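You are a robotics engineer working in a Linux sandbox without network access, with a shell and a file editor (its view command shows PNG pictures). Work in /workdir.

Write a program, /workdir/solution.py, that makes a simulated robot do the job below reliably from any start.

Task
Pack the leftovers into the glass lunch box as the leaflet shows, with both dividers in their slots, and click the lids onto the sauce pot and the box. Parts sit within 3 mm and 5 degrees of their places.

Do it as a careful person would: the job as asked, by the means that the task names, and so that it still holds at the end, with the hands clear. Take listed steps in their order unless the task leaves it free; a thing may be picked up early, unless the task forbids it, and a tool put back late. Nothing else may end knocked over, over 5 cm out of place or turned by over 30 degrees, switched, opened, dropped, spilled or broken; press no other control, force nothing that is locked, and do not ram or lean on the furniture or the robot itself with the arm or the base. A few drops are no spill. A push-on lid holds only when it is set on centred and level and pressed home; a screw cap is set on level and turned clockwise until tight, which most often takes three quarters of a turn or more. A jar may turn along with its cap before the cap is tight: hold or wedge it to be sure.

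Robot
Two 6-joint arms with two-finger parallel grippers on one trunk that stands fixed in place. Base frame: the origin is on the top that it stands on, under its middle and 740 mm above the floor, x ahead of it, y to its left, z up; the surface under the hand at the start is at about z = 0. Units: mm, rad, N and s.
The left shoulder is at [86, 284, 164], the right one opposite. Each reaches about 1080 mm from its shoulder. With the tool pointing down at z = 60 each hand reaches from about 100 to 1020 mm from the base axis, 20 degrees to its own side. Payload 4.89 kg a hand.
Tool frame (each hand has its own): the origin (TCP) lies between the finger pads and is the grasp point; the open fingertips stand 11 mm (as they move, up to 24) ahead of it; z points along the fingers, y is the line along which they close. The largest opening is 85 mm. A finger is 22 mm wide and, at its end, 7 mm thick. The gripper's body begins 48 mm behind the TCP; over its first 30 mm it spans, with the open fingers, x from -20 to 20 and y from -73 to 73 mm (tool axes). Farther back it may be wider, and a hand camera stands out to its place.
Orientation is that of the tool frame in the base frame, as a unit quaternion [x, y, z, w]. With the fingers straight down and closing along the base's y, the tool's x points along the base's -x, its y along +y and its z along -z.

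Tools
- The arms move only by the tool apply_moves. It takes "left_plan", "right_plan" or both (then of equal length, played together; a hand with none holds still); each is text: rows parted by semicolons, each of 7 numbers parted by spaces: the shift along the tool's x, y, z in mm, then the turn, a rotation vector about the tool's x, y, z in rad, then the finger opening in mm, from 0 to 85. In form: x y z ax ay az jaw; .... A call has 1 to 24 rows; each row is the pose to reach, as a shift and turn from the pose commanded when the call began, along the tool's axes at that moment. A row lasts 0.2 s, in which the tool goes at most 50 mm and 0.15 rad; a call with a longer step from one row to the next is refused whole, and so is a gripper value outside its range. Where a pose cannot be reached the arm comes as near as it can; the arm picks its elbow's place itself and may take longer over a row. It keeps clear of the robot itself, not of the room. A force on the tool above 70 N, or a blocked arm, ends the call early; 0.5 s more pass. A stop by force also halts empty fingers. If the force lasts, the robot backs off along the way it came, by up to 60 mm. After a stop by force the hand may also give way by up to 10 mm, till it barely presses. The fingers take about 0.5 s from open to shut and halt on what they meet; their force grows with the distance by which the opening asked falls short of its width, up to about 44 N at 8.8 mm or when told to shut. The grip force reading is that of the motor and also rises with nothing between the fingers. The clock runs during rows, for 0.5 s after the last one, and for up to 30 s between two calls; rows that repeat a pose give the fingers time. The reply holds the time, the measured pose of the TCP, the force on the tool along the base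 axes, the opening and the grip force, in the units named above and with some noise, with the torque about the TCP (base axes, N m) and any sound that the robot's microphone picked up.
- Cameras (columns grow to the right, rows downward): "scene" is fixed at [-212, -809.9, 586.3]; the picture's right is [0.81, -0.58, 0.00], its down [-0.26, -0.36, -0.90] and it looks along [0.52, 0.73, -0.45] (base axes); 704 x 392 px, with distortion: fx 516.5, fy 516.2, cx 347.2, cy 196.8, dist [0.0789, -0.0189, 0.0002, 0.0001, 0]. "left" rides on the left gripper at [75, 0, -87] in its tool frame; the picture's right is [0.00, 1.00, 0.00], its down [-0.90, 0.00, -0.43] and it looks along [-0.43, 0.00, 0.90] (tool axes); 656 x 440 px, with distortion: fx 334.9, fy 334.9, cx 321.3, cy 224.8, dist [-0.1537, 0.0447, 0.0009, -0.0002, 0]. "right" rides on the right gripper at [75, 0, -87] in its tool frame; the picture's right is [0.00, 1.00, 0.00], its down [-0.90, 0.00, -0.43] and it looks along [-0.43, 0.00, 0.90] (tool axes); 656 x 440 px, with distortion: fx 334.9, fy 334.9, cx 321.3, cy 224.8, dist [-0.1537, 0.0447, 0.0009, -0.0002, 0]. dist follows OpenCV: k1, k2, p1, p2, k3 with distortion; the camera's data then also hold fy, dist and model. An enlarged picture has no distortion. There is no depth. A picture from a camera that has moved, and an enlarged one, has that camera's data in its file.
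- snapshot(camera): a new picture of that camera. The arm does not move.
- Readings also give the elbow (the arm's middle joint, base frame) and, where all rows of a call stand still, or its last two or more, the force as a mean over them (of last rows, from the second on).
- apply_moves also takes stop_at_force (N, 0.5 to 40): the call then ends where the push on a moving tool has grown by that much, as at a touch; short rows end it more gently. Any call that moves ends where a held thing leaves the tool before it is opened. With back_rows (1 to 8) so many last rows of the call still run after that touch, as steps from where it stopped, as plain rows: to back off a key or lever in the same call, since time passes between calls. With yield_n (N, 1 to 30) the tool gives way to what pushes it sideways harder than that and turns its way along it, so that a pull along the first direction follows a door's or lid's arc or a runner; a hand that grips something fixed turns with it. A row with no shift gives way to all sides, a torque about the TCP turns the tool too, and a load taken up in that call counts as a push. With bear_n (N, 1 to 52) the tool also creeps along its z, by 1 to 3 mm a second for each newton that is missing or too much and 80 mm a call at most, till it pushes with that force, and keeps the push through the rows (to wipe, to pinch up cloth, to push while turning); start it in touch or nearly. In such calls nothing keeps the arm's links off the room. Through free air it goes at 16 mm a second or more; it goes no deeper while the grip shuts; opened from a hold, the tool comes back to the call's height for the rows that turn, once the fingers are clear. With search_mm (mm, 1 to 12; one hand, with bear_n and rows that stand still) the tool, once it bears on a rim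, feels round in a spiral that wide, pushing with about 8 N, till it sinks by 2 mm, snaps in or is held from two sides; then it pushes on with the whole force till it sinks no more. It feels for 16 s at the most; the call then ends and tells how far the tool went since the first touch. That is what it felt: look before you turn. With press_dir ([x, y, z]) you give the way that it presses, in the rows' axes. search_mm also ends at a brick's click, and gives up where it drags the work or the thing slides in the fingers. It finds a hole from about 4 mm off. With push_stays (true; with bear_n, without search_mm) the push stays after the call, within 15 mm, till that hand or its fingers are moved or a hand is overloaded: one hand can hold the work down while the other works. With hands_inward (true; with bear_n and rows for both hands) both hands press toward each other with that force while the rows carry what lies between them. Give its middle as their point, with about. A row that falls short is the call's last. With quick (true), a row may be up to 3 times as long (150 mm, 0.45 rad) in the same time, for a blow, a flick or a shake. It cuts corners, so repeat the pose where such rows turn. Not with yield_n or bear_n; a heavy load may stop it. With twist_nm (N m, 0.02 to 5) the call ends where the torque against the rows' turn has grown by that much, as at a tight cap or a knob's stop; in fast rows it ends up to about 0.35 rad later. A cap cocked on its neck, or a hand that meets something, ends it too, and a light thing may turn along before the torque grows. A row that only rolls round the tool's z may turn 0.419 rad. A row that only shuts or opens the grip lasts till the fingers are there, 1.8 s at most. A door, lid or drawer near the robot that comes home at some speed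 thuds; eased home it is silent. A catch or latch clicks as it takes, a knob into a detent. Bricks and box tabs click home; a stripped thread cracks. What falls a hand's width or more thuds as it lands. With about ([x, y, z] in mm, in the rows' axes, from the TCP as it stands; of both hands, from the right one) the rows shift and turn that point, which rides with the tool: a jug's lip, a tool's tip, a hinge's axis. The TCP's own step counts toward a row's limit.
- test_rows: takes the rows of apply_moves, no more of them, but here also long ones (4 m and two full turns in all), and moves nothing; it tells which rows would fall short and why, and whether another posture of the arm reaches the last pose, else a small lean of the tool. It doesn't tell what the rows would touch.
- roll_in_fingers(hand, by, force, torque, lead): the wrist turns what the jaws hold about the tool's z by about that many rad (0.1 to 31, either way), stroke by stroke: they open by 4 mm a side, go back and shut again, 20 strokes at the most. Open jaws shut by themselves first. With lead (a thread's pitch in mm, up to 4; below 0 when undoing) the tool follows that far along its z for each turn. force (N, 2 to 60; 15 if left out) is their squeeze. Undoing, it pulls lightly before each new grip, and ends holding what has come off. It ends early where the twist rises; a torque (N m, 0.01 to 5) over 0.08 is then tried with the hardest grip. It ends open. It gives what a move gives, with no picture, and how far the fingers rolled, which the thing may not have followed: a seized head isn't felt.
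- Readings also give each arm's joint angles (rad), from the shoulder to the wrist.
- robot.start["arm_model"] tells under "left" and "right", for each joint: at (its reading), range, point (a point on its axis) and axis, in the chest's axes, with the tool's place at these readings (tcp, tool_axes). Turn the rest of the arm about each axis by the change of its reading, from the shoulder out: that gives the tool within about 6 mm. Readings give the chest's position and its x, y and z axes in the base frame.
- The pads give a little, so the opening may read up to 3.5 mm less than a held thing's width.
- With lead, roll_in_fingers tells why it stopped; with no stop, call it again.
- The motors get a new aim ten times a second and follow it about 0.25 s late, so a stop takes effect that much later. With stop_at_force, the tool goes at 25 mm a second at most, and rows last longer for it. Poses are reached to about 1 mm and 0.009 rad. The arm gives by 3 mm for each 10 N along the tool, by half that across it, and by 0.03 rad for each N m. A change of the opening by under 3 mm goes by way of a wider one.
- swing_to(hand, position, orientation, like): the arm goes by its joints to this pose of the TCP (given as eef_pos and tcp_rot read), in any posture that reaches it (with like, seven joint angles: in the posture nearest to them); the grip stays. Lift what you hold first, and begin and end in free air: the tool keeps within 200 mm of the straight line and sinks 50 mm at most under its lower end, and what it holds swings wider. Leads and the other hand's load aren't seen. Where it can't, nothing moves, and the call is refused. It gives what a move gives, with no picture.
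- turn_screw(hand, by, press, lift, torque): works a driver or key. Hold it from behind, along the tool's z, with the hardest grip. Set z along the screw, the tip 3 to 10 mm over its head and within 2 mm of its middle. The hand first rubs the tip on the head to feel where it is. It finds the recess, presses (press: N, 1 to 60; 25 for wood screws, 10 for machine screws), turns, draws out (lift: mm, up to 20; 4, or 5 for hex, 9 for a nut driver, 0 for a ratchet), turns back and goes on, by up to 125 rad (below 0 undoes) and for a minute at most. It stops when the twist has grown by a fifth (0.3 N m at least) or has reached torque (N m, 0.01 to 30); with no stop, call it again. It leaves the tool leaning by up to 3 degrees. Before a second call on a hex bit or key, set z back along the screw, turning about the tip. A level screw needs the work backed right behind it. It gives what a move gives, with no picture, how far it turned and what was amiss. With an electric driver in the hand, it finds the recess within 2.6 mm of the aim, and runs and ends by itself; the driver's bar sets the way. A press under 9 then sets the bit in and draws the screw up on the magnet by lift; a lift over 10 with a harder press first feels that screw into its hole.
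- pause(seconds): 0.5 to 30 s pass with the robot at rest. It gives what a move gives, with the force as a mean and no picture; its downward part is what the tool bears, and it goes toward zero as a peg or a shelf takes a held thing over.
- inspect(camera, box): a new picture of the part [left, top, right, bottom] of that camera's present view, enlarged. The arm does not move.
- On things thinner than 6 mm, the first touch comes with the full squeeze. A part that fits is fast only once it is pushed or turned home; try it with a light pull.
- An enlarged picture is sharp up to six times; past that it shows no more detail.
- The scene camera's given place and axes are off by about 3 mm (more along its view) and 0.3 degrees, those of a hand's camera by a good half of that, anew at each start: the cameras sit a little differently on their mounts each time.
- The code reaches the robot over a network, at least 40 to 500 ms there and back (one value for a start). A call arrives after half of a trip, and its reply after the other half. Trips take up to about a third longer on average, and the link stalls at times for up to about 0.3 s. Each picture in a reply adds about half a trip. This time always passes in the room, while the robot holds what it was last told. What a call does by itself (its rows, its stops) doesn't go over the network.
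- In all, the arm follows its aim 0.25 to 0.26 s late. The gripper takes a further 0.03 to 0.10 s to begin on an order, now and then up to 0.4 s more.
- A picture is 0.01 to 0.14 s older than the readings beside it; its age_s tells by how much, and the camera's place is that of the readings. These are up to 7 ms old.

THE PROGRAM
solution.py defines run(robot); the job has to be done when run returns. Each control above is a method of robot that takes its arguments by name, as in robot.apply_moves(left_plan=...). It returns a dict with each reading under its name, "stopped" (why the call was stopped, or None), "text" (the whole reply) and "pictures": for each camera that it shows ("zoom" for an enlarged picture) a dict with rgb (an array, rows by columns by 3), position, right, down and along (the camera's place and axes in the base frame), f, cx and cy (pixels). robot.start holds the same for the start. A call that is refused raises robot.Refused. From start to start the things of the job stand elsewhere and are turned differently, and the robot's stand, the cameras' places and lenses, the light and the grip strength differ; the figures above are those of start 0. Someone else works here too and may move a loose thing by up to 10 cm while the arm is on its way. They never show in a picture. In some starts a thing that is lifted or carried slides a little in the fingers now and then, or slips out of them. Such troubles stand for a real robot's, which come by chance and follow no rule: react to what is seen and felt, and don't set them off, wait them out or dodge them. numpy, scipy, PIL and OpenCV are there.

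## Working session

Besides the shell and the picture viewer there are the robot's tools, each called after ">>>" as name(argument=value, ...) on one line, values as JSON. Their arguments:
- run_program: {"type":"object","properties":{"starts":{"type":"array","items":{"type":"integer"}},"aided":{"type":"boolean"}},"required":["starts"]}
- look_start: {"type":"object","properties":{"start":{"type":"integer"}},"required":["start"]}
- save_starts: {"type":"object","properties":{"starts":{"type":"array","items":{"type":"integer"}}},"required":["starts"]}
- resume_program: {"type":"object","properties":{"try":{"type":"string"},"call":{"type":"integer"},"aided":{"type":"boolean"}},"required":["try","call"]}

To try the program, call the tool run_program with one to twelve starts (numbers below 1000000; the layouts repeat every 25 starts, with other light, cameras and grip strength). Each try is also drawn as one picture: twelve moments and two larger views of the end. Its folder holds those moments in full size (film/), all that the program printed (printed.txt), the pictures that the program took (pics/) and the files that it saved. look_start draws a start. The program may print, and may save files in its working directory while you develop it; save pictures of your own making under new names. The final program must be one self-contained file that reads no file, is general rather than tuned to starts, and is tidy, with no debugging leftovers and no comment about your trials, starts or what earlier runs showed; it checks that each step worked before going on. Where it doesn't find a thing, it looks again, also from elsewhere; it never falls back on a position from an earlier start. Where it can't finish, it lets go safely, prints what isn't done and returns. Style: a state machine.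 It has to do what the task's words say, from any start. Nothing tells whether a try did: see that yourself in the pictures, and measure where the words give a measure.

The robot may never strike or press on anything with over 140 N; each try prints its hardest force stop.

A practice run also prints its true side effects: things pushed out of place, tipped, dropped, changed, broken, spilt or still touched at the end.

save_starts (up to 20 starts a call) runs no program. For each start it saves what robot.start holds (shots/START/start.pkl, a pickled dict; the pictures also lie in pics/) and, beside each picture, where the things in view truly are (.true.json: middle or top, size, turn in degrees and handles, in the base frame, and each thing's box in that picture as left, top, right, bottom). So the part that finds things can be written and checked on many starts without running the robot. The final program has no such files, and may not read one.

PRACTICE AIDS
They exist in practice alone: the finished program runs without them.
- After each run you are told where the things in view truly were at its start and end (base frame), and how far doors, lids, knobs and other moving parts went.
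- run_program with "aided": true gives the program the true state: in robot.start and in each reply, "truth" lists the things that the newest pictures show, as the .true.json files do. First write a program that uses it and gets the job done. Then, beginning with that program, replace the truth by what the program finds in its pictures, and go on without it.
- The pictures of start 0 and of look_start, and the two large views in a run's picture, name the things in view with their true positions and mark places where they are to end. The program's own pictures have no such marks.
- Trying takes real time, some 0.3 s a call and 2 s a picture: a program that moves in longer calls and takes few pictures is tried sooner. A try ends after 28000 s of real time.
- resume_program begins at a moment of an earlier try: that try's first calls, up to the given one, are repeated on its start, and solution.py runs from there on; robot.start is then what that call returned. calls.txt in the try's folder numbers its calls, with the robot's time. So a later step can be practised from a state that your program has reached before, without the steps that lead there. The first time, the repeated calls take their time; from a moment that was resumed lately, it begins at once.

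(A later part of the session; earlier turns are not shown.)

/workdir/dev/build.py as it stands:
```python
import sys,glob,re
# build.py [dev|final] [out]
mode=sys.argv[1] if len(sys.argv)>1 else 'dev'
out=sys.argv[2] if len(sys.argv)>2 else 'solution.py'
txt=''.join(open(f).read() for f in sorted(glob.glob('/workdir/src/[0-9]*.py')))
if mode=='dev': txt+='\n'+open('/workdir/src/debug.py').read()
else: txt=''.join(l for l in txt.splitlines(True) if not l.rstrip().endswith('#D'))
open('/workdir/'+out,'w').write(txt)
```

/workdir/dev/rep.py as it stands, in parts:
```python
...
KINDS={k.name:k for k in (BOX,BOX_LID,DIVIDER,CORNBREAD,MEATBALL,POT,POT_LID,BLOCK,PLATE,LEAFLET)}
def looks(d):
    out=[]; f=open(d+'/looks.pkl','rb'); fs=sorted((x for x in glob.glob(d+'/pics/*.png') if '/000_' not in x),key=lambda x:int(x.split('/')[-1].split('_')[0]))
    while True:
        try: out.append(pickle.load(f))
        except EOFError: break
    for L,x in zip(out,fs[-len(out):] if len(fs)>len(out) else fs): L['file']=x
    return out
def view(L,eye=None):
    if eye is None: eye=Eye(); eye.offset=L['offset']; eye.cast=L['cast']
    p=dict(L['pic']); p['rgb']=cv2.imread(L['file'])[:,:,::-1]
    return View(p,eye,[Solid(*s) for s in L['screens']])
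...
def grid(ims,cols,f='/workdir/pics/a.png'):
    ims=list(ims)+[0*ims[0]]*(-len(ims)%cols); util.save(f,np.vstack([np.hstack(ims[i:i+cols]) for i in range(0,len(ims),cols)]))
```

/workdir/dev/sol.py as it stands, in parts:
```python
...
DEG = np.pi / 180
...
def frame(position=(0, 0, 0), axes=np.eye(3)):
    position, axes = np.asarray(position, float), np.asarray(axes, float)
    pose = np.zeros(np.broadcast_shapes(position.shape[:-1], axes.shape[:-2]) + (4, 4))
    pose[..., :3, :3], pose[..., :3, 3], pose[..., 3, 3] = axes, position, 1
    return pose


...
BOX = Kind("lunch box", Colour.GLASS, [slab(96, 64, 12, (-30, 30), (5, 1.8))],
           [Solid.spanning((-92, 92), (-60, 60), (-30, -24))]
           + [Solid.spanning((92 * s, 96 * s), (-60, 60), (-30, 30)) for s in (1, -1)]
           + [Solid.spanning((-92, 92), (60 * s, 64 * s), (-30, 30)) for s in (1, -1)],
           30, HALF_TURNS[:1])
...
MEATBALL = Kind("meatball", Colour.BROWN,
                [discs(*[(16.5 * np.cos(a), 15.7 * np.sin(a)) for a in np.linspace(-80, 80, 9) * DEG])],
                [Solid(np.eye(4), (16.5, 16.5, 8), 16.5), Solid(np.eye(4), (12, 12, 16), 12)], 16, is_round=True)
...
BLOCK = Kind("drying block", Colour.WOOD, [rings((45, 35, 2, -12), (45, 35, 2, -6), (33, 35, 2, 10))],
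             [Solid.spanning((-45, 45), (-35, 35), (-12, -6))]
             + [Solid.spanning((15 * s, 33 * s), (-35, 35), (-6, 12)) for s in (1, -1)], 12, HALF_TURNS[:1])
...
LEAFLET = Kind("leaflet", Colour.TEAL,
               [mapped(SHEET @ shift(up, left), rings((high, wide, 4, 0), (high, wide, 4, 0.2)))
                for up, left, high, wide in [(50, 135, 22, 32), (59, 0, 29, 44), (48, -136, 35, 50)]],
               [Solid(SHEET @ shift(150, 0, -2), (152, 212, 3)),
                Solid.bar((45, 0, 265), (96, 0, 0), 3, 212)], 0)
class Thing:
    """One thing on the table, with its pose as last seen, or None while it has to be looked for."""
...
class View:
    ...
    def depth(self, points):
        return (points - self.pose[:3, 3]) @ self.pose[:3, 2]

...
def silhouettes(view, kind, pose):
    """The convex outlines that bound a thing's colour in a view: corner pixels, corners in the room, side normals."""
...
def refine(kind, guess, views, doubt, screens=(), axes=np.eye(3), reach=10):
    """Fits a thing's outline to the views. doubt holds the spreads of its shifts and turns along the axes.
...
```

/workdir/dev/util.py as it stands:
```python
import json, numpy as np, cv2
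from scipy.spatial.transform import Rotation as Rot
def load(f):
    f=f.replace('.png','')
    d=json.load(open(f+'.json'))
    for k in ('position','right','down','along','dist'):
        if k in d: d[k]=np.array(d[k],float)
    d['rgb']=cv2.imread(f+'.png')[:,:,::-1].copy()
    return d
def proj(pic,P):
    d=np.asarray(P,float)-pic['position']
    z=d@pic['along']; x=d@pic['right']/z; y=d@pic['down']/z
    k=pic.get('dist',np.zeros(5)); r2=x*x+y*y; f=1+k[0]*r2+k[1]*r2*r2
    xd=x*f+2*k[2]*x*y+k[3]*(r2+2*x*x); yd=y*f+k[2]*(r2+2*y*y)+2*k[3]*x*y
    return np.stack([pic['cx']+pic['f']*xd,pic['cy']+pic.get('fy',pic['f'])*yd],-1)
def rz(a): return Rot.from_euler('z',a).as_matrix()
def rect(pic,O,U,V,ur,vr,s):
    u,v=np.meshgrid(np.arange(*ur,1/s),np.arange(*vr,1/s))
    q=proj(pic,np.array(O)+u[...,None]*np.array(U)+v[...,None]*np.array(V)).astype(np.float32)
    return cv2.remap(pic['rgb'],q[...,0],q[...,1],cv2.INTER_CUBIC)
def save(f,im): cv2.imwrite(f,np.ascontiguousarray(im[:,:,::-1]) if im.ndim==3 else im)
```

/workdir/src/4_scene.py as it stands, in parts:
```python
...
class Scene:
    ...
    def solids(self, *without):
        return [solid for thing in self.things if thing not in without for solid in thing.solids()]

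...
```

```bash
cd /workdir; grep -v -E "cand|plate|wall|fit survey| test |STATE" runs/014_start12/log.txt | cut -c1-130 | awk '$1>=36 && ($2!="mv" || ($1>=48 && $1<=62) || $1>=305)' ; ls runs/014_start3/pics | tr '\n' ' '; cat dev/rep.py
```

```text
 36 eyes [array([-1.3, -1.5, -2.1, 0.9, -3.4, -0.3]), array([ 0.9, -1.5, -1. , -1.6, -2.6, -0.5])]
 36 fit track divider [387.7 94.8 30.5] tilt 0.0 q 0.87 ERR [ 0.7 1.8 -0.5] y0.3 truetilt 0
 36 fit track divider [386.7 142.7 30.5] tilt 0.0 q 0.9 ERR [ 0.7 1.7 -0.5] y0.3 truetilt 0
 36 fit track meatball [498. 222.3 16. ] tilt 0.0 q 0.93 ERR [1. 0.3 0. ] truetilt 0
 36 fit track meatball [318.4 262.7 16. ] tilt 0.0 q 0.97 ERR [1.4 0.7 0. ] truetilt 0
 36 fit track meatball [557.1 304.3 16. ] tilt 0.0 q 0.87 ERR [1.1 0.3 0. ] truetilt 0
 36 fit track cornbread [220.8 223.4 17. ] tilt 0.0 q 0.99 ERR [0.8 0.4 0. ] y0.6 truetilt 0
 36 fit track sauce pot [ 440.1 -242.3 18. ] tilt 0.0 q 0.97 ERR [1.1 0.7 0. ] truetilt 0
 36 fit track pot lid [230.8 108.6 5.5] tilt 0.0 q 0.99 ERR [ 0.8 0.6 -0.5] truetilt 0
 36 fit track box lid [ 423.8 -401.4 20.5] tilt 0.0 q 0.97 ERR [ 0.8 0.6 -0.5] y-0.4 truetilt 0
 37 grasp right cost 26/0 open 20 tilt 0
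 39 fit track divider [385. 94.5 30.5] tilt 0.0 q 0.98 ERR [-2. 1.5 -0.5] y0.1 truetilt 0
 41 fit track divider [386.2 94.2 30.5] tilt 0.0 q 0.98 ERR [-0.8 1.2 -0.5] y0.2 truetilt 0
 48 mv r 99.5 3 [386.2, 94.8, 58.4] F [-0.5, -0.1, 0.6] g 4.0 37.3
 49 mv r 101.3 5 [386.3, 94.7, 82.2] F [0.0, -0.6, 0.6] g 4.0 38.5
 50 mv r 102.9 4 [385.9, 93.3, 124.5] F [0.6, 0.1, 0.1] g 4.0 38.0
 51 mv r 105.7 10 [184.7, -84.8, 124.5] F [-0.1, -0.4, -0.7] g 4.0 37.6
 53 fit held divider [186.8 -82.8 97.2] tilt 0.4 q 0.96 ERR [1.8 2.2 0.2] y-0.1 truetilt 0
 53 slid [-2.891 0.881 -0.581 0.002 -0.003 -0. ]
 53 fit track lunch box [ 198.1 -112.5 30. ] tilt 0.0 q 0.84 ERR [0.1 0.5 0. ] y-0.4 truetilt 0
 53 landing [0. 0. 0.] 0 0.0
 54 mv r 108.0 2 [182.0, -86.4, 117.5] F [-1.1, 0.8, 1.4] g 4.0 37.3
 55 mv r 109.2 2 [183.1, -86.9, 116.4] F [0.3, -0.3, 0.1] g 4.0 37.7
 56 mv r 110.3 2 [182.1, -86.4, 117.6] F [0.0, 0.1, -0.8] g 4.0 37.8
 57 mv r 111.6 2 [181.6, -87.4, 116.2] F [0.8, 1.5, 0.1] g 4.0 37.8
 58 mv r 113.0 12 [182.5, -86.8, 110.3] F [-0.3, 0.1, -0.9] g 4.0 37.8 stop_at_force=9 stopped in row 3 (right hand): the force on
 58 TROUBLE the divider met something on its way in
 59 mv r 114.4 3 [182.2, -87.5, 130.2] F [1.6, -0.1, -0.7] g 4.0 37.9
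 60 mv r 115.6 2 [182.1, -86.7, 123.8] F [-0.5, 0.9, -0.1] g 4.0 37.5
 62 fit held divider [184.5 -84.4 96.9] tilt 0.3 q 0.93 ERR [2.5 2.6 0.9] y0.6 truetilt 0
 62 slid [-0.343 0.179 -0.425 -0.001 -0. -0.002]
 62 fit track lunch box [ 197.7 -112.4 30. ] tilt 0.0 q 0.83 ERR [0.7 0.6 0. ] y-0.2 truetilt 0
 62 landing [0. 0. 0.] 0 0.0
 68 touch at [0.4 0.1 1. ]
 72 fit track lunch box [ 196.6 -113.1 30. ] tilt 0.0 q 1.0 ERR [-0.4 0.9 0. ] y-0.2 truetilt 0
 72 fit track divider [180.9 -86.6 30.5] tilt 0.0 q 1.0 ERR [-1.1 0.4 -0.5] y-0.2 truetilt 0
 72 SEAT divider seen [ 0.2 -2. 0. ] TRUE [ 0.1 -1.1 0.5] yaw 0.0 tilt 0
 74 grasp left cost 28/0 open 20 tilt 0
 76 fit track divider [386.4 142.8 30.5] tilt 0.0 q 0.98 ERR [ 0.4 0.8 -0.5] y0.2 truetilt 0
 78 fit track divider [386.4 142.6 30.5] tilt 0.0 q 0.99 ERR [ 0.4 0.6 -0.5] y0.2 truetilt 0
 87 fit held divider [ 210.9 -138.4 98.8] tilt 0.2 q 0.92 ERR [-0.1 0.6 1.8] y-0.0 truetilt 0
 87 slid [ 0.039 0.199 -1.977 0.001 0.001 0. ]
 87 fit track lunch box [ 197.5 -113.2 30. ] tilt 0.0 q 0.76 ERR [0.5 0.8 0. ] y-0.4 truetilt 0
 87 landing [0. 0. 0.] 0 0.0
 92 touch at [-0.5 -0.5 2.1]
 96 fit track lunch box [ 197.5 -113.3 30. ] tilt 0.0 q 1.0 ERR [0.5 0.7 0. ] y-0.3 truetilt 0
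 96 fit track divider [ 210.1 -142. 30.5] tilt 0.0 q 1.0 ERR [ 0.1 0. -0.5] y0.4 truetilt 0
 96 SEAT divider seen [ 0.2 -1.7 0. ] TRUE [-0.1 -1.1 0.5] yaw -1.0 tilt 0
 97 grasp left cost 40/0 open 49 tilt 0
 99 fit track meatball [497.4 221.8 16. ] tilt 0.0 q 1.0 ERR [ 0.4 -0.2 0. ] truetilt 0
101 fit track meatball [497.6 221.8 16. ] tilt 0.0 q 1.0 ERR [ 0.6 -0.2 0. ] truetilt 0
110 fit held meatball [145.9 -65.2 89.5] tilt 0.1 q 0.93 ERR [-0.1 0.8 1.5] truetilt 1
110 slid [ 1.569 0.441 -1.759 0. -0. -0. ]
110 fit track lunch box [ 197.3 -113.2 30. ] tilt 0.0 q 0.71 ERR [0.3 0.8 0. ] y-0.5 truetilt 0
110 landing [ 0. 13.5 10. ] 0 24.2
120 touch at [0.3 0.1 0.8]
124 fit track lunch box [ 196.7 -113.4 30. ] tilt 0.0 q 1.0 ERR [0.7 0.6 0. ] y0.1 truetilt 0
124 fit track meatball [145.3 -69.5 22. ] tilt 0.0 q 1.0 ERR [0.3 0.5 0. ] truetilt 0
124 SEAT meatball seen [-0. 12.8 0. ] TRUE [ 0.1 13. -0. ] yaw -44.0 tilt 0
132 pushed to [-0.1 1. -0.1]
135 fit track lunch box [ 196.7 -113.3 30. ] tilt 0.0 q 0.99 ERR [0.7 0.7 0. ] y0.1 truetilt 0
135 fit track meatball [135.2 -75.5 22. ] tilt 0.0 q 1.0 ERR [0.2 0.5 0. ] truetilt 0
135 SEAT meatball seen [0.8 1. 0. ] TRUE [ 0.9 1.4 -0. ] yaw -37.0 tilt 0
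136 grasp left cost 36/0 open 49 tilt 0
138 fit track meatball [317.9 262.3 16. ] tilt 0.0 q 1.0 ERR [0.9 0.3 0. ] truetilt 0
140 fit track meatball [318.1 262. 16. ] tilt 0.0 q 1.0 ERR [1.1 0. 0. ] truetilt 0
151 fit held meatball [191.3 -46.7 90.5] tilt 0.3 q 0.92 ERR [0.3 0.3 1.5] truetilt 3
151 slid [ 0.982 0.158 -1.256 -0. -0. -0. ]
151 fit track lunch box [ 196.5 -113.7 30. ] tilt 0.0 q 0.72 ERR [0.5 0.3 0. ] y-0.1 truetilt 0
151 landing [ 0. -13.5 10. ] 0 21.1
158 touch at [-1.1 0.2 0.2]
162 fit track lunch box [ 197.9 -112.7 30. ] tilt 0.0 q 1.0 ERR [0.9 0.3 0. ] y-0.5 truetilt 0
162 fit track meatball [190. -46.5 22. ] tilt 0.0 q 1.0 ERR [-0. 0.5 0. ] truetilt 0
162 SEAT meatball seen [ -0.3 -16.1 0. ] TRUE [ 0.5 -14.8 -0. ] yaw -54.0 tilt 0
171 pushed to [-0.6 -0. -0.8]
174 fit track lunch box [ 197.7 -112.8 30. ] tilt 0.0 q 0.99 ERR [0.7 0.2 0. ] y-0.5 truetilt 0
174 fit track meatball [205.2 -39. 22. ] tilt 0.0 q 1.0 ERR [0.2 1. 0. ] truetilt 0
174 SEAT meatball seen [-0.2 1.1 0. ] TRUE [ 1.1 1.8 -0. ] yaw -53.0 tilt 0
175 grasp left cost 54/0 open 49 tilt 0
177 fit track meatball [556.1 303.9 16. ] tilt 0.0 q 1.0 ERR [ 0.1 -0.1 0. ] truetilt 0
179 fit track meatball [556.4 303.8 16. ] tilt 0.0 q 1.0 ERR [ 0.4 -0.2 0. ] truetilt 0
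188 fit held meatball [167.8 -55.7 90.6] tilt 0.3 q 0.95 ERR [0.8 0.3 0.6] truetilt 1
188 slid [ 0.312 0.178 -1.072 -0. 0. -0. ]
188 fit track lunch box [ 197.4 -112.6 30. ] tilt 0.0 q 0.77 ERR [0.4 0.4 0. ] y-0.5 truetilt 0
188 landing [0. 0. 4.] 51 34.1
192 touch at [-1. -0.6 0.5]
196 fit track lunch box [ 197.3 -111.6 30. ] tilt 0.0 q 1.0 ERR [0.3 0.4 0. ] y-0.4 truetilt 0
196 fit track meatball [168.8 -57. 22. ] tilt 0.0 q 1.0 ERR [0.8 1. 0. ] truetilt 0
196 SEAT meatball seen [ 0.9 -1.1 0. ] TRUE [ 1.2 -1.3 -0. ] yaw 14.0 tilt 0
197 grasp left cost 31/0 open 85 tilt 0
199 fit track cornbread [220.5 223. 17. ] tilt 0.0 q 1.0 ERR [ 0.5 -0. 0. ] y0.3 truetilt 0
201 fit track cornbread [220.3 222.8 17. ] tilt 0.0 q 1.0 ERR [ 0.3 -0.2 0. ] y0.1 truetilt 0
211 fit held cornbread [ 195.4 -109.9 89.7] tilt 0.2 q 1.0 ERR [-0.6 1.1 1.7] y0.2 truetilt 0
211 slid [ 1.475 0.277 -1.407 -0.001 0.008 -0.001]
211 fit track lunch box [ 197.3 -111.8 30. ] tilt 0.0 q 0.75 ERR [0.3 0.2 0. ] y-0.6 truetilt 0
211 landing [0. 0. 0.] 0 8.1
220 touch at [-0.3 -0.2 1.7]
224 fit track lunch box [ 197.7 -111.9 30. ] tilt 0.0 q 1.0 ERR [0.7 0.1 0. ] y-0.5 truetilt 0
224 fit track cornbread [ 198. -112.6 23. ] tilt 0.0 q 1.0 ERR [1. 0.4 0. ] y0.4 truetilt 0
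224 SEAT cornbread seen [ 0.8 -0. 0. ] TRUE [ 0.9 -0.5 -0. ] yaw -1.0 tilt 0
226 grasp right cost 24/0 open 59 tilt 0
228 fit track sauce pot [ 438.7 -242. 18. ] tilt 0.0 q 1.0 ERR [-0.3 1. 0. ] truetilt 0
230 fit track sauce pot [ 438.5 -242.3 18. ] tilt 0.0 q 1.0 ERR [-0.5 0.7 0. ] truetilt 0
241 fit held sauce pot [ 226.6 -169. 89.2] tilt 0.5 q 0.95 ERR [-0.4 -0. -0.8] truetilt 0
241 slid [-0.54 0.231 1.436 0. -0.004 -0. ]
241 fit track lunch box [ 197.2 -111.9 30. ] tilt 0.0 q 0.9 ERR [0.2 0.1 0. ] y-0.8 truetilt 0
241 landing [0. 0. 0.] 180 0.0
249 touch at [ 1.2 -0.3 -1.4]
253 fit track lunch box [ 196.7 -111.7 30. ] tilt 0.0 q 0.94 ERR [-0.3 0.3 0. ] y-0.4 truetilt 0
253 fit track sauce pot [ 226.5 -168.5 24. ] tilt 0.0 q 1.0 ERR [0.5 0.5 0. ] truetilt 0
253 SEAT sauce pot seen [1.6 1.1 0. ] TRUE [ 1.5 -0. 0. ] yaw 70.0 tilt 0
255 grasp left cost 22/0 open 66 tilt 0
257 fit track pot lid [231.1 108.5 5.5] tilt 0.0 q 1.0 ERR [ 1.1 0.5 -0.5] truetilt 0
259 fit track pot lid [230.8 108.9 5.5] tilt 0.0 q 0.99 ERR [ 0.8 0.9 -0.5] truetilt 0
270 fit held pot lid [ 226.6 -167.5 77.5] tilt 2.2 q 0.81 ERR [-0.4 1.5 0.5] truetilt 0
270 slid [-0.105 0.792 -1.333 -0.001 0.035 0. ]
270 fit track lunch box [ 196. -109.2 30. ] tilt 0.0 q 0.99 ERR [-1. 2.8 0. ] y-0.5 truetilt 0
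270 landing [1.6494083 1.13425144 0. ] 0 0.0
276 touch at [ 0.1 -0.1 3.7]
282 fit track lunch box [ 197.7 -111.7 30. ] tilt 0.0 q 1.0 ERR [0.7 0.3 0. ] y-0.5 truetilt 0
282 fit track pot lid [ 227.2 -167.8 40. ] tilt 0.0 q 1.0 ERR [ 1.2 0.2 -1. ] truetilt 0
282 SEAT pot lid seen [0.8 1.3 0. ] TRUE [0.6 0.4 1. ] yaw 4.0 tilt 0
284 fit track lunch box [ 197.5 -112.3 30. ] tilt 0.0 q 0.99 ERR [ 0.5 -0.3 0. ] y-0.5 truetilt 0
284 fit track meatball [136.3 -74.1 22. ] tilt 0.0 q 1.0 ERR [ 0.3 -0.1 0. ] truetilt 0
284 SEAT meatball seen [1. 0.8 0. ] TRUE [ 0.9 1.4 -0. ] yaw -37.0 tilt 0
284 fit track meatball [205. -38.5 22. ] tilt 0.0 q 1.0 ERR [0. 0.5 0. ] truetilt 0
284 SEAT meatball seen [-0.2 1.2 0. ] TRUE [ 1.1 1.8 -0. ] yaw -53.0 tilt 0
284 fit track meatball [169. -57.5 22. ] tilt 0.0 q 1.0 ERR [-0. 0.5 0. ] truetilt 0
284 SEAT meatball seen [ 0.7 -1. 0. ] TRUE [ 1.7 -0.4 -0. ] yaw 14.0 tilt 0
286 fit track lunch box [ 197.4 -111.8 30. ] tilt 0.0 q 0.99 ERR [0.4 0.2 0. ] y-0.5 truetilt 0
286 fit track cornbread [ 197.9 -112.6 23. ] tilt 0.0 q 1.0 ERR [0.9 0.4 0. ] y0.4 truetilt 0
286 SEAT cornbread seen [0.9 0.1 0. ] TRUE [ 0.9 -0.5 -0. ] yaw -1.0 tilt 0
286 fit track divider [181.8 -85.4 30.5] tilt 0.0 q 1.0 ERR [-0.2 -0.4 -0.5] y-0.4 truetilt 0
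286 SEAT divider seen [ 0.4 -2.2 0. ] TRUE [ 0.1 -1.1 0.5] yaw 0.0 tilt 0
286 fit track divider [ 209.2 -141.2 30.5] tilt 0.0 q 0.91 ERR [-0.8 -0.2 -0.5] y0.3 truetilt 0
286 SEAT divider seen [ 0.6 -2.5 0. ] TRUE [ 0.7 -1.6 0.5] yaw -1.0 tilt 0
288 grasp right cost 24/0 open 30 tilt 0
290 fit track box lid [ 422.6 -400.7 20.5] tilt 0.0 q 0.98 ERR [-0.4 1.3 -0.5] y-0.4 truetilt 0
292 fit track box lid [ 422.4 -400.9 20.5] tilt 0.0 q 0.99 ERR [-0.6 1.1 -0.5] y-0.4 truetilt 0
303 fit held box lid [ 198. -112.6 90. ] tilt 0.9 q 0.95 ERR [ 1. 0.4 -1. ] y-0.6 truetilt 0
303 slid [-0.076 -0.655 1.091 -0.01 0.003 0.006]
303 fit track lunch box [ 197.4 -113.1 30. ] tilt 0.0 q 1.0 ERR [ 0.4 -1.1 0. ] y-0.6 truetilt 0
303 landing [0. 0. 0.] 180 0.0
305 mv r 536.9 2 [196.4, -114.2, 114.8] F [-0.7, -0.5, -1.3] g 14.1 37.0
306 mv r 538.1 2 [196.7, -113.2, 114.5] F [-0.3, -0.3, -0.9] g 14.1 37.0
307 mv r 539.2 2 [196.2, -114.1, 114.4] F [0.6, -0.7, 0.2] g 14.1 37.3
308 mv r 540.4 2 [197.4, -113.8, 105.1] F [-0.9, 0.0, -1.1] g 14.1 36.9 stop_at_force=4
309 mv r 541.6 2 [197.5, -113.7, 104.6] F [0.0, 0.4, -0.3] g 14.1 36.8
310 mv r 542.7 2 [196.4, -113.2, 104.4] F [0.1, 0.0, -1.5] g 14.1 36.7
311 mv r 543.9 2 [196.6, -114.4, 104.8] F [2.1, 0.7, -2.3] g 14.1 36.6
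312 mv r 545.1 2 [196.6, -114.4, 104.5] F [0.2, 1.0, -1.4] g 14.1 37.2
313 mv r 547.3 14 [196.8, -113.7, 99.2] F [0.8, 1.0, -0.9] g 14.1 36.9 stop_at_force=3 stopped in row 7 (right hand): the force on
313 touch at [-0.1 0.2 0.5]
314 mv r 550.9 21 [196.9, -113.9, 97.4] F [0.4, 2.4, 2.4] g 14.1 36.7 stop_at_force=36 heard: snap stopped in row 14 (right hand):
315 mv r 552.5 3 [195.5, -114.4, 97.6] F [-0.5, 0.0, -0.3] g 22.2 0.0
316 mv r 554.4 6 [196.2, -115.6, 147.8] F [-0.1, -0.3, -0.2] g 22.2 0.0
317 mv r 555.8 3 [202.6, -117.7, 207.7] F [-0.3, -0.8, 0.7] g 85.3 0.0
319 fit track lunch box [ 197. -114.1 30. ] tilt 0.0 q 1.0 ERR [ 0. -1.1 0. ] y-0.5 truetilt 0
319 fit track box lid [ 197. -112.9 68.6] tilt 0.4 q 0.92 ERR [ 0. 0.1 -1.4] y-0.4 truetilt 0
319 SEAT box lid seen [-1. 0.5 -0.9] TRUE [ 0. -0. 0.5] yaw 0.0 tilt 0
320 mv r 560.0 11 [397.4, -440.5, 331.1] F [-0.1, -0.1, 0.2] g 85.3 0.1
000_left.json 000_left.png 000_right.json 000_right.png 000_scene.json 000_scene.png 007_left.json 007_left.png 009_left.json 009_left.png 012_left.json 012_left.png 014_left.json 014_left.png 016_right.json 016_right.png 019_right.json 019_right.png 021_right.json 021_right.png 024_right.json 024_right.png 030_left.json 030_left.png 032_left.json 032_left.png 035_left.json 035_left.png 041_right.json 041_right.png 043_right.json 043_right.png 046_right.json 046_right.png 053_left.json 053_left.png 055_left.json 055_left.png 066_left.json 066_left.png 067_zoom.json 067_zoom.png 076_left.json 076_left.png 080_left.json 080_left.png 082_left.json 082_left.png 092_left.json 092_left.png 093_zoom.json 093_zoom.png 105_left.json 105_left.png 109_left.json 109_left.png 111_left.json 111_left.png 120_left.json 120_left.png 121_zoom.json 121_zoom.png 134_left.json 134_left.png 150_left.json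 150_left.png 154_left.json 154_left.png 156_left.json 156_left.png 166_left.json 166_left.png 167_zoom.json 167_zoom.png 180_left.json 180_left.png 195_left.json 195_left.png 199_left.json 199_left.png 201_left.json 201_left.png 211_left.json 211_left.png 212_zoom.json 212_zoom.png 222_left.json 222_left.png 225_left.json 225_left.png 227_left.json 227_left.png 237_left.json 237_left.png 238_zoom.json 238_zoom.png 250_left.json 250_left.png 254_right.json 254_right.png 256_right.json 256_right.png 265_right.json 265_right.png 266_zoom.json 266_zoom.png 281_right.json 281_right.png 285_left.json 285_left.png 302_left.json 302_left.png 305_left.json 305_left.png 307_left.json 307_left.png 315_left.json 315_left.png 316_zoom.json 316_zoom.png 326_left.json 326_left.png 329_left.json 329_left.png 331_left.json 331_left.png 333_left.json 333_left.png 335_left.json 335_left.png 339_right.json 339_right.png 341_right.json 341_right.png 349_right.json 349_right.png 350_zoom.json 350_zoom.png 355_right.json 355_right.png 356_zoom.json 356_zoom.png 362_right.json 362_right.png 363_zoom.json 363_zoom.png 373_right.json 373_right.png 374_zoom.json 374_zoom.png 377_right.json 377_right.png 390_right.json 390_right.png 391_zoom.json 391_zoom.png 396_right.json 396_right.png 409_right.json 409_right.png 410_zoom.json 410_zoom.png import sys,glob,json,time,pickle; sys.path.insert(0,'/workdir/dev')
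import util, sol as S
from sol import *
KINDS={k.name:k for k in (BOX,BOX_LID,DIVIDER,CORNBREAD,MEATBALL,POT,POT_LID,BLOCK,PLATE,LEAFLET)}
def looks(d):
    out=[]; f=open(d+'/looks.pkl','rb'); fs=sorted((x for x in glob.glob(d+'/pics/*.png') if '/000_' not in x),key=lambda x:int(x.split('/')[-1].split('_')[0]))
    while True:
        try: out.append(pickle.load(f))
        except EOFError: break
    for L,x in zip(out,fs[-len(out):] if len(fs)>len(out) else fs): L['file']=x
    return out
def view(L,eye=None):
    if eye is None: eye=Eye(); eye.offset=L['offset']; eye.cast=L['cast']
    p=dict(L['pic']); p['rgb']=cv2.imread(L['file'])[:,:,::-1]
    return View(p,eye,[Solid(*s) for s in L['screens']])
def truth_things(Ls):
    T={}
    for L in Ls:
        for t in L['truth']: T[t['name'],tuple(t['centre'])]=t
    inv={v:k for k,v in TRUE_NAMES.items()}; out=[]
    for t in T.values():
        k=KINDS.get(inv.get(t['name'],t['name']))
        if k is None: continue
        th=Thing(k); th.pose=frame(t['centre'])@turn('z',(t['yaw']+90*(k is LEAFLET))*DEG)
        if k is LEAFLET: th.pose[2,3]=0
        elif k.rest%1: th.pose[2,3]-=.5
        out.append(th)
    return out
def overlay(v,kind,pose,tr=None,size=330,pad=14):
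    o=silhouettes(v,kind,pose); c=o[0][0]; lo=c.min(0)-pad; hi=c.max(0)+pad; sc=size/(hi-lo).max(); mid=(lo+hi)/2
    M=np.array([[sc,0,size/2-sc*mid[0]],[0,sc,size/2-sc*mid[1]]]); im=cv2.warpAffine(np.clip(v.rgb*1.25,0,255),M,(size,size),flags=cv2.INTER_LINEAR).astype(np.uint8)
    for c,_,_ in o: cv2.polylines(im,[np.round((c*sc+M[:,2])*16).astype(np.int32)],True,(255,255,0),1,cv2.LINE_AA,4)
    if tr is not None:
        for p in tr.pixels: cv2.circle(im,tuple(int(x) for x in np.round((p*sc+M[:,2])*16)),16,(255,0,255),-1,cv2.LINE_AA,4)
    return im
def grid(ims,cols,f='/workdir/pics/a.png'):
    ims=list(ims)+[0*ims[0]]*(-len(ims)%cols); util.save(f,np.vstack([np.hstack(ims[i:i+cols]) for i in range(0,len(ims),cols)]))
```

```bash
cd /workdir; python3 dev/build.py dev dev/sol.py; cat > dev/u1.py <<'E'
from rep import *
ims=[]
for d,ns in (('runs/014_start12',(52,53,269,270)),('runs/014_start3',(228,229,307,308))):
    Ls={L['n']:L for L in looks(d)}
    for n in ns:
        L=Ls[n]; v=view(L); im=np.clip(v.rgb*1.2,0,255).astype(np.uint8).copy()
        for name,pose in L['things']:
            k=KINDS[name]
            if pose is None or not k.hulls or k in (LEAFLET,BLOCK): continue
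            if k is BOX or pose[2,3]>70:
                for c,_,_ in silhouettes(v,k,pose): cv2.polylines(im,[np.round(c*16).astype(np.int32)],True,(255,255,0),1,cv2.LINE_AA,4)
        ims.append(cv2.resize(im,(752,504)))
grid(ims[:4],2); grid(ims[4:],2,'/workdir/pics/b.png')
E
cd dev; sed -i 's#runs/#/workdir/runs/#g' u1.py; python3 u1.py
```

```text
(no output)
```

View /workdir/pics/a.png

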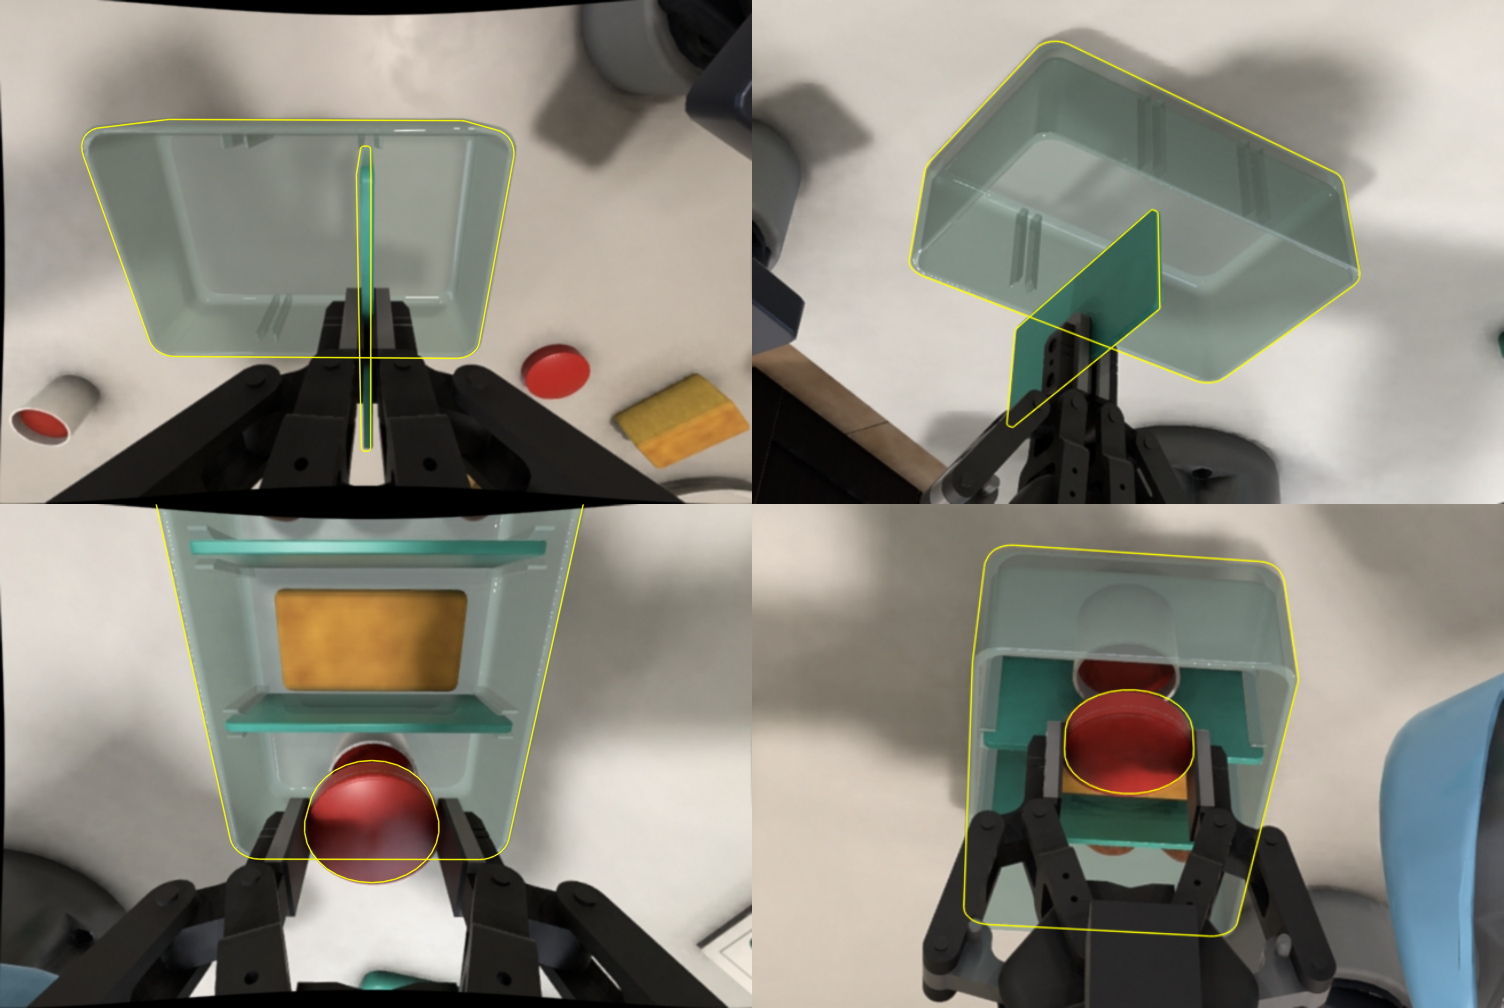

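View /workdir/pics/b.png

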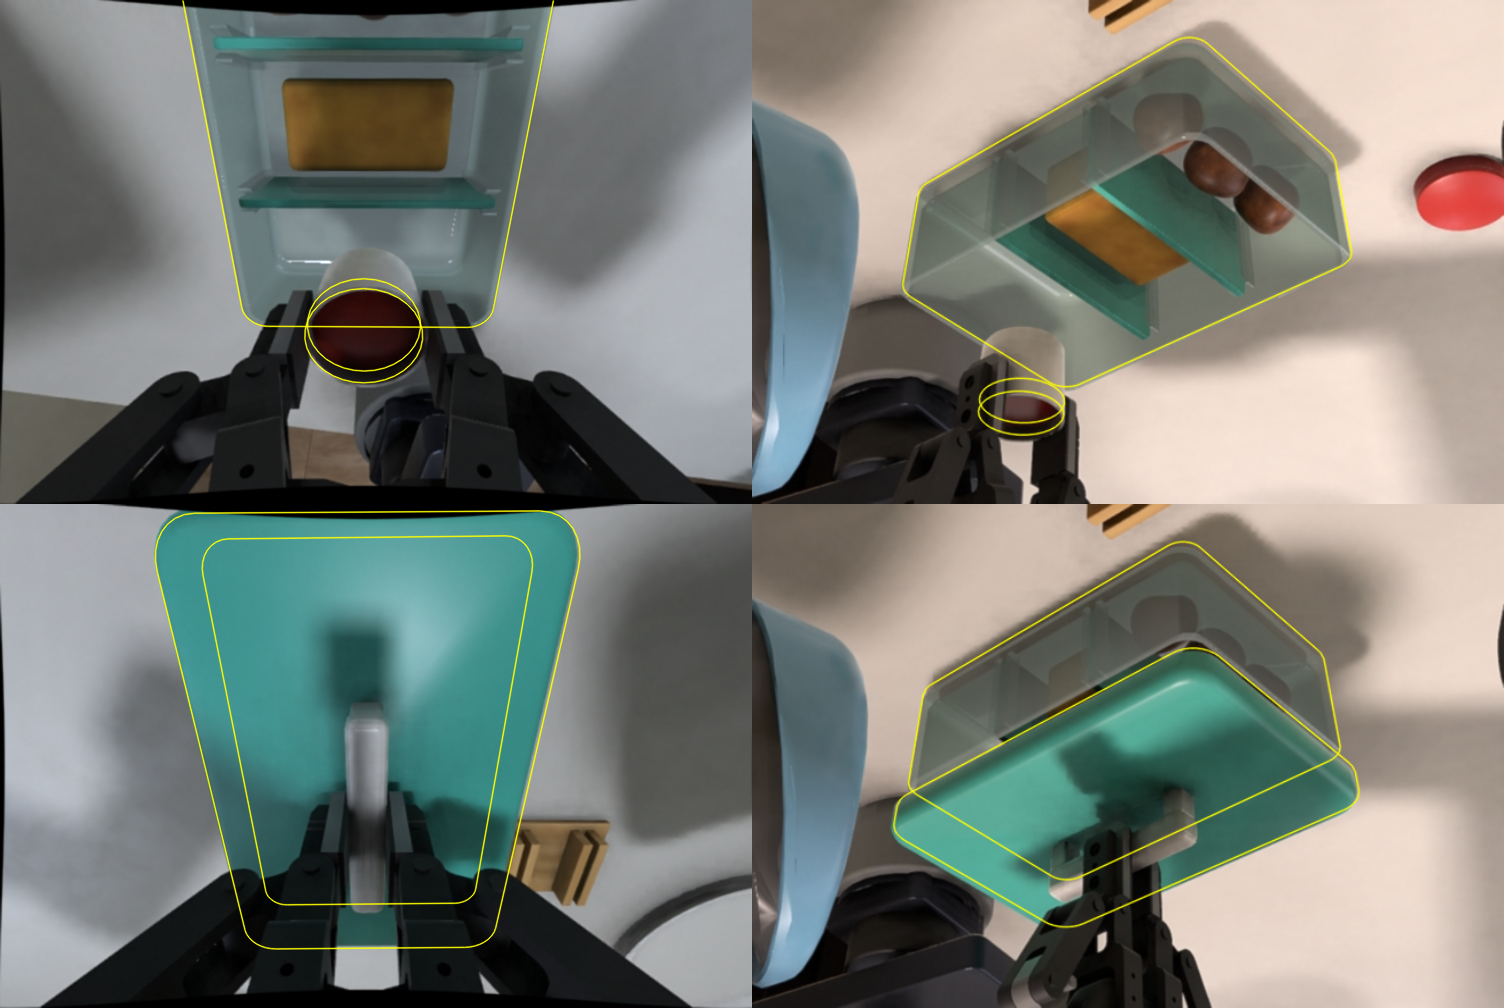

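```bash
cd /workdir/dev; cat > u2.py <<'E'
from rep import *
import sys
for d in sys.argv[1:]:
    Ls=looks('/workdir/runs/'+d)
    for A,B in zip(Ls,Ls[1:]):
        if 'zoom' not in B['file']: continue
        th=[]
        for name,pose in A['things']:
            t=Thing(KINDS[name]); t.pose=pose; th.append(t)
        box=th[3]; held=[t for t in th[4:] if t.pose is not None and t.pose[2,3]>72]
        if not held: continue
        part=held[0]; sol=lambda w:[s for t in th if t is not w for s in t.solids()]
        a,b=view(A),view(B)
        own,q0=refine(BOX,box.pose,[a],(1,1,0,0,0,.01),sol(box),reach=5)
        seen,q=refine(BOX,box.pose,[b],(5,5,0,0,0,0),sol(box),axes=b.pose[:3,:3])
        off=(seen-box.pose)[:3,3]; oc=off@b.pose[:3,:3]
        b.mount=frame(-off)@b.mount
        swing = 0 if part.kind is MEATBALL else 1
        doubt = (3, 0.4, 4, 0.01 * swing, 0.06 * swing, 0.01 * swing * (not part.kind.is_round))
        R=A['tool'][:3,:3]; o=''
        for vs in ([a],[a,b]):
            pose,qq=refine(part.kind,part.pose,vs,doubt,sol(part),R)
            o+=f" | {((pose-part.pose)[:3,3]@R).round(1)} {(Rotation.from_matrix(pose[:3,:3]@part.pose[:3,:3].T).as_rotvec()@R/DEG).round(1)} {qq:.2f}"
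        print(' '.join(f"{A['n']} {B['arm'][0]} {part.kind.name} ownbox {(own-box.pose)[:2,3].round(1)} bias {(oc[:2]/b.depth(box.pose[:3,3])*1e3).round(1)}mrad q{q:.2f}{o}".split()))
E
python3 u2.py 014_start3 014_start12
```

```text
52 r divider ownbox [0.1 0.5] bias [0. 0.1]mrad q0.98 | [ 1.3 -0.4 -2.8] [-0. -2.7 -0.1] 0.98 | [ 0.5 -0.6 -5.6] [ 0.2 -0.4 -0. ] 0.94
73 r divider ownbox [-0.3 -0.4] bias [ 1.1 -0.5]mrad q0.97 | [ 0.6 -0.3 -2.9] [-0.1 -2.8 -0.3] 0.96 | [ 0.5 -0.4 -5.7] [ 0. -0. -0.3] 0.95
97 r meatball ownbox [-0.2 0.3] bias [ 0.3 -0.6]mrad q0.97 | [ 0.4 0. -0.7] [0. 0. 0.] 0.82 | [-0.8 -0. 0.8] [0. 0. 0.] 0.83
137 r meatball ownbox [0.4 0.2] bias [-0.3 -0.1]mrad q0.97 | [-1. 0.3 1.2] [0. 0. 0.] 0.96 | [-1.3 0.3 1.6] [0. 0. 0.] 0.95
178 r meatball ownbox [0.4 0.1] bias [-0.4 -0.4]mrad q0.98 | [ 1. 0.2 -1.6] [0. 0. 0.] 0.96 | [ 0.3 0.1 -0.8] [0. 0. 0.] 0.93
202 r cornbread ownbox [0.2 0.2] bias [ 0.6 -0.1]mrad q0.98 | [-0.5 0.3 -0.9] [-0.1 -0.2 -0. ] 0.99 | [-1. 0.4 -0.3] [0.2 0.3 0.1] 0.97
228 l sauce pot ownbox [ 0.2 -0.5] bias [-1.6 3.9]mrad q0.99 | [-1.7 0.7 1.7] [0.5 0.4 0. ] 1.00 | [-1.3 0.7 1.2] [0.4 0.6 0. ] 0.93
275 r pot lid ownbox [-0. 0.2] bias [ 0.8 -0.1]mrad q0.98 | [ 0.1 0.3 -0.3] [ 0. -1. -0.] 0.93 | [-0.5 0.3 0.3] [ 0.1 -1.1 -0. ] 0.90
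307 l box lid ownbox [0. 0.] bias [-0.3 4.1]mrad q0.99 | [ 1. -0.4 0.9] [ 0.6 -0.1 0.2] 1.00 | [ 0.9 -0.1 1.5] [0.6 0.4 0.1] 0.96
313 l box lid ownbox [0. 0.] bias [-0.3 0.7]mrad q1.00 | [-0.9 0.1 0.8] [-0.2 0.4 0.1] 0.99 | [-0.4 0.1 0.3] [-0. -0. 0.2] 0.89
320 l box lid ownbox [0. 0.] bias [-0.6 0.3]mrad q1.00 | [-0.6 0. 0.4] [-0.1 0.7 -0.1] 0.97 | [-0.2 -0.1 -0.1] [-0. 0.3 0. ] 0.90
52 l divider ownbox [-0.7 0.1] bias [0.9 0.3]mrad q1.00 | [-0.2 0.9 1.2] [ 0.1 0.5 -0.1] 0.97 | [-1.7 0.8 0.3] [ 0.1 -0.1 0. ] 0.96
61 l divider ownbox [-0.7 0.3] bias [0.8 0.5]mrad q0.99 | [2.2 0.2 1.5] [-0. 1.1 -0.1] 0.93 | [0.6 0.2 0.4] [-0.1 0. -0.1] 0.94
86 r divider ownbox [ 1.2 -0.1] bias [-0.7 3.2]mrad q0.93 | [-0.6 0.2 1. ] [0.1 0.8 0. ] 0.93 | [0.5 0.2 0.1] [ 0.2 0.1 -0. ] 0.93
109 r meatball ownbox [0.5 0.3] bias [0.5 4.1]mrad q0.99 | [0.3 0.1 0. ] [0. 0. 0.] 0.96 | [0.3 0.3 0. ] [0. 0. 0.] 0.94
150 r meatball ownbox [ 0. -0.3] bias [0.9 4. ]mrad q0.97 | [-0.4 -0. 0.7] [0. 0. 0.] 0.98 | [-0.3 0.2 0.5] [0. 0. 0.] 0.94
187 r meatball ownbox [-0. 0.3] bias [0.4 4.5]mrad q0.97 | [-0.3 0.1 -0.2] [0. 0. 0.] 0.98 | [-0.6 0.2 0.1] [0. 0. 0.] 0.98
210 r cornbread ownbox [ 0.4 -0.1] bias [0.5 3.6]mrad q0.85 | [ 0.7 0.4 -0.2] [-0.1 -0.5 -0.1] 0.98 | [0.3 0.5 0.1] [-0.1 1.1 -0.1] 0.98
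240 l sauce pot ownbox [-1. 0.2] bias [0.4 0.5]mrad q0.99 | [-0.3 0.2 1.2] [ 0. -0.1 -0. ] 1.00 | [-0.8 0.2 1.7] [ 0. -0.4 -0. ] 0.94
269 r pot lid ownbox [0.4 0.2] bias [-1. 3.2]mrad q0.98 | [-0.2 0.7 -0.4] [-0.3 -1. 0. ] 0.96 | [-1.3 0.6 -0. ] [-0.4 1.7 0. ] 0.76
302 l box lid ownbox [0. 0.] bias [1. 1.3]mrad q1.00 | [-0.2 0. 0.7] [ 0.1 -0.5 0.1] 0.99 | [-0.6 -0.7 1.6] [-0.6 0.3 0.3] 0.96
```

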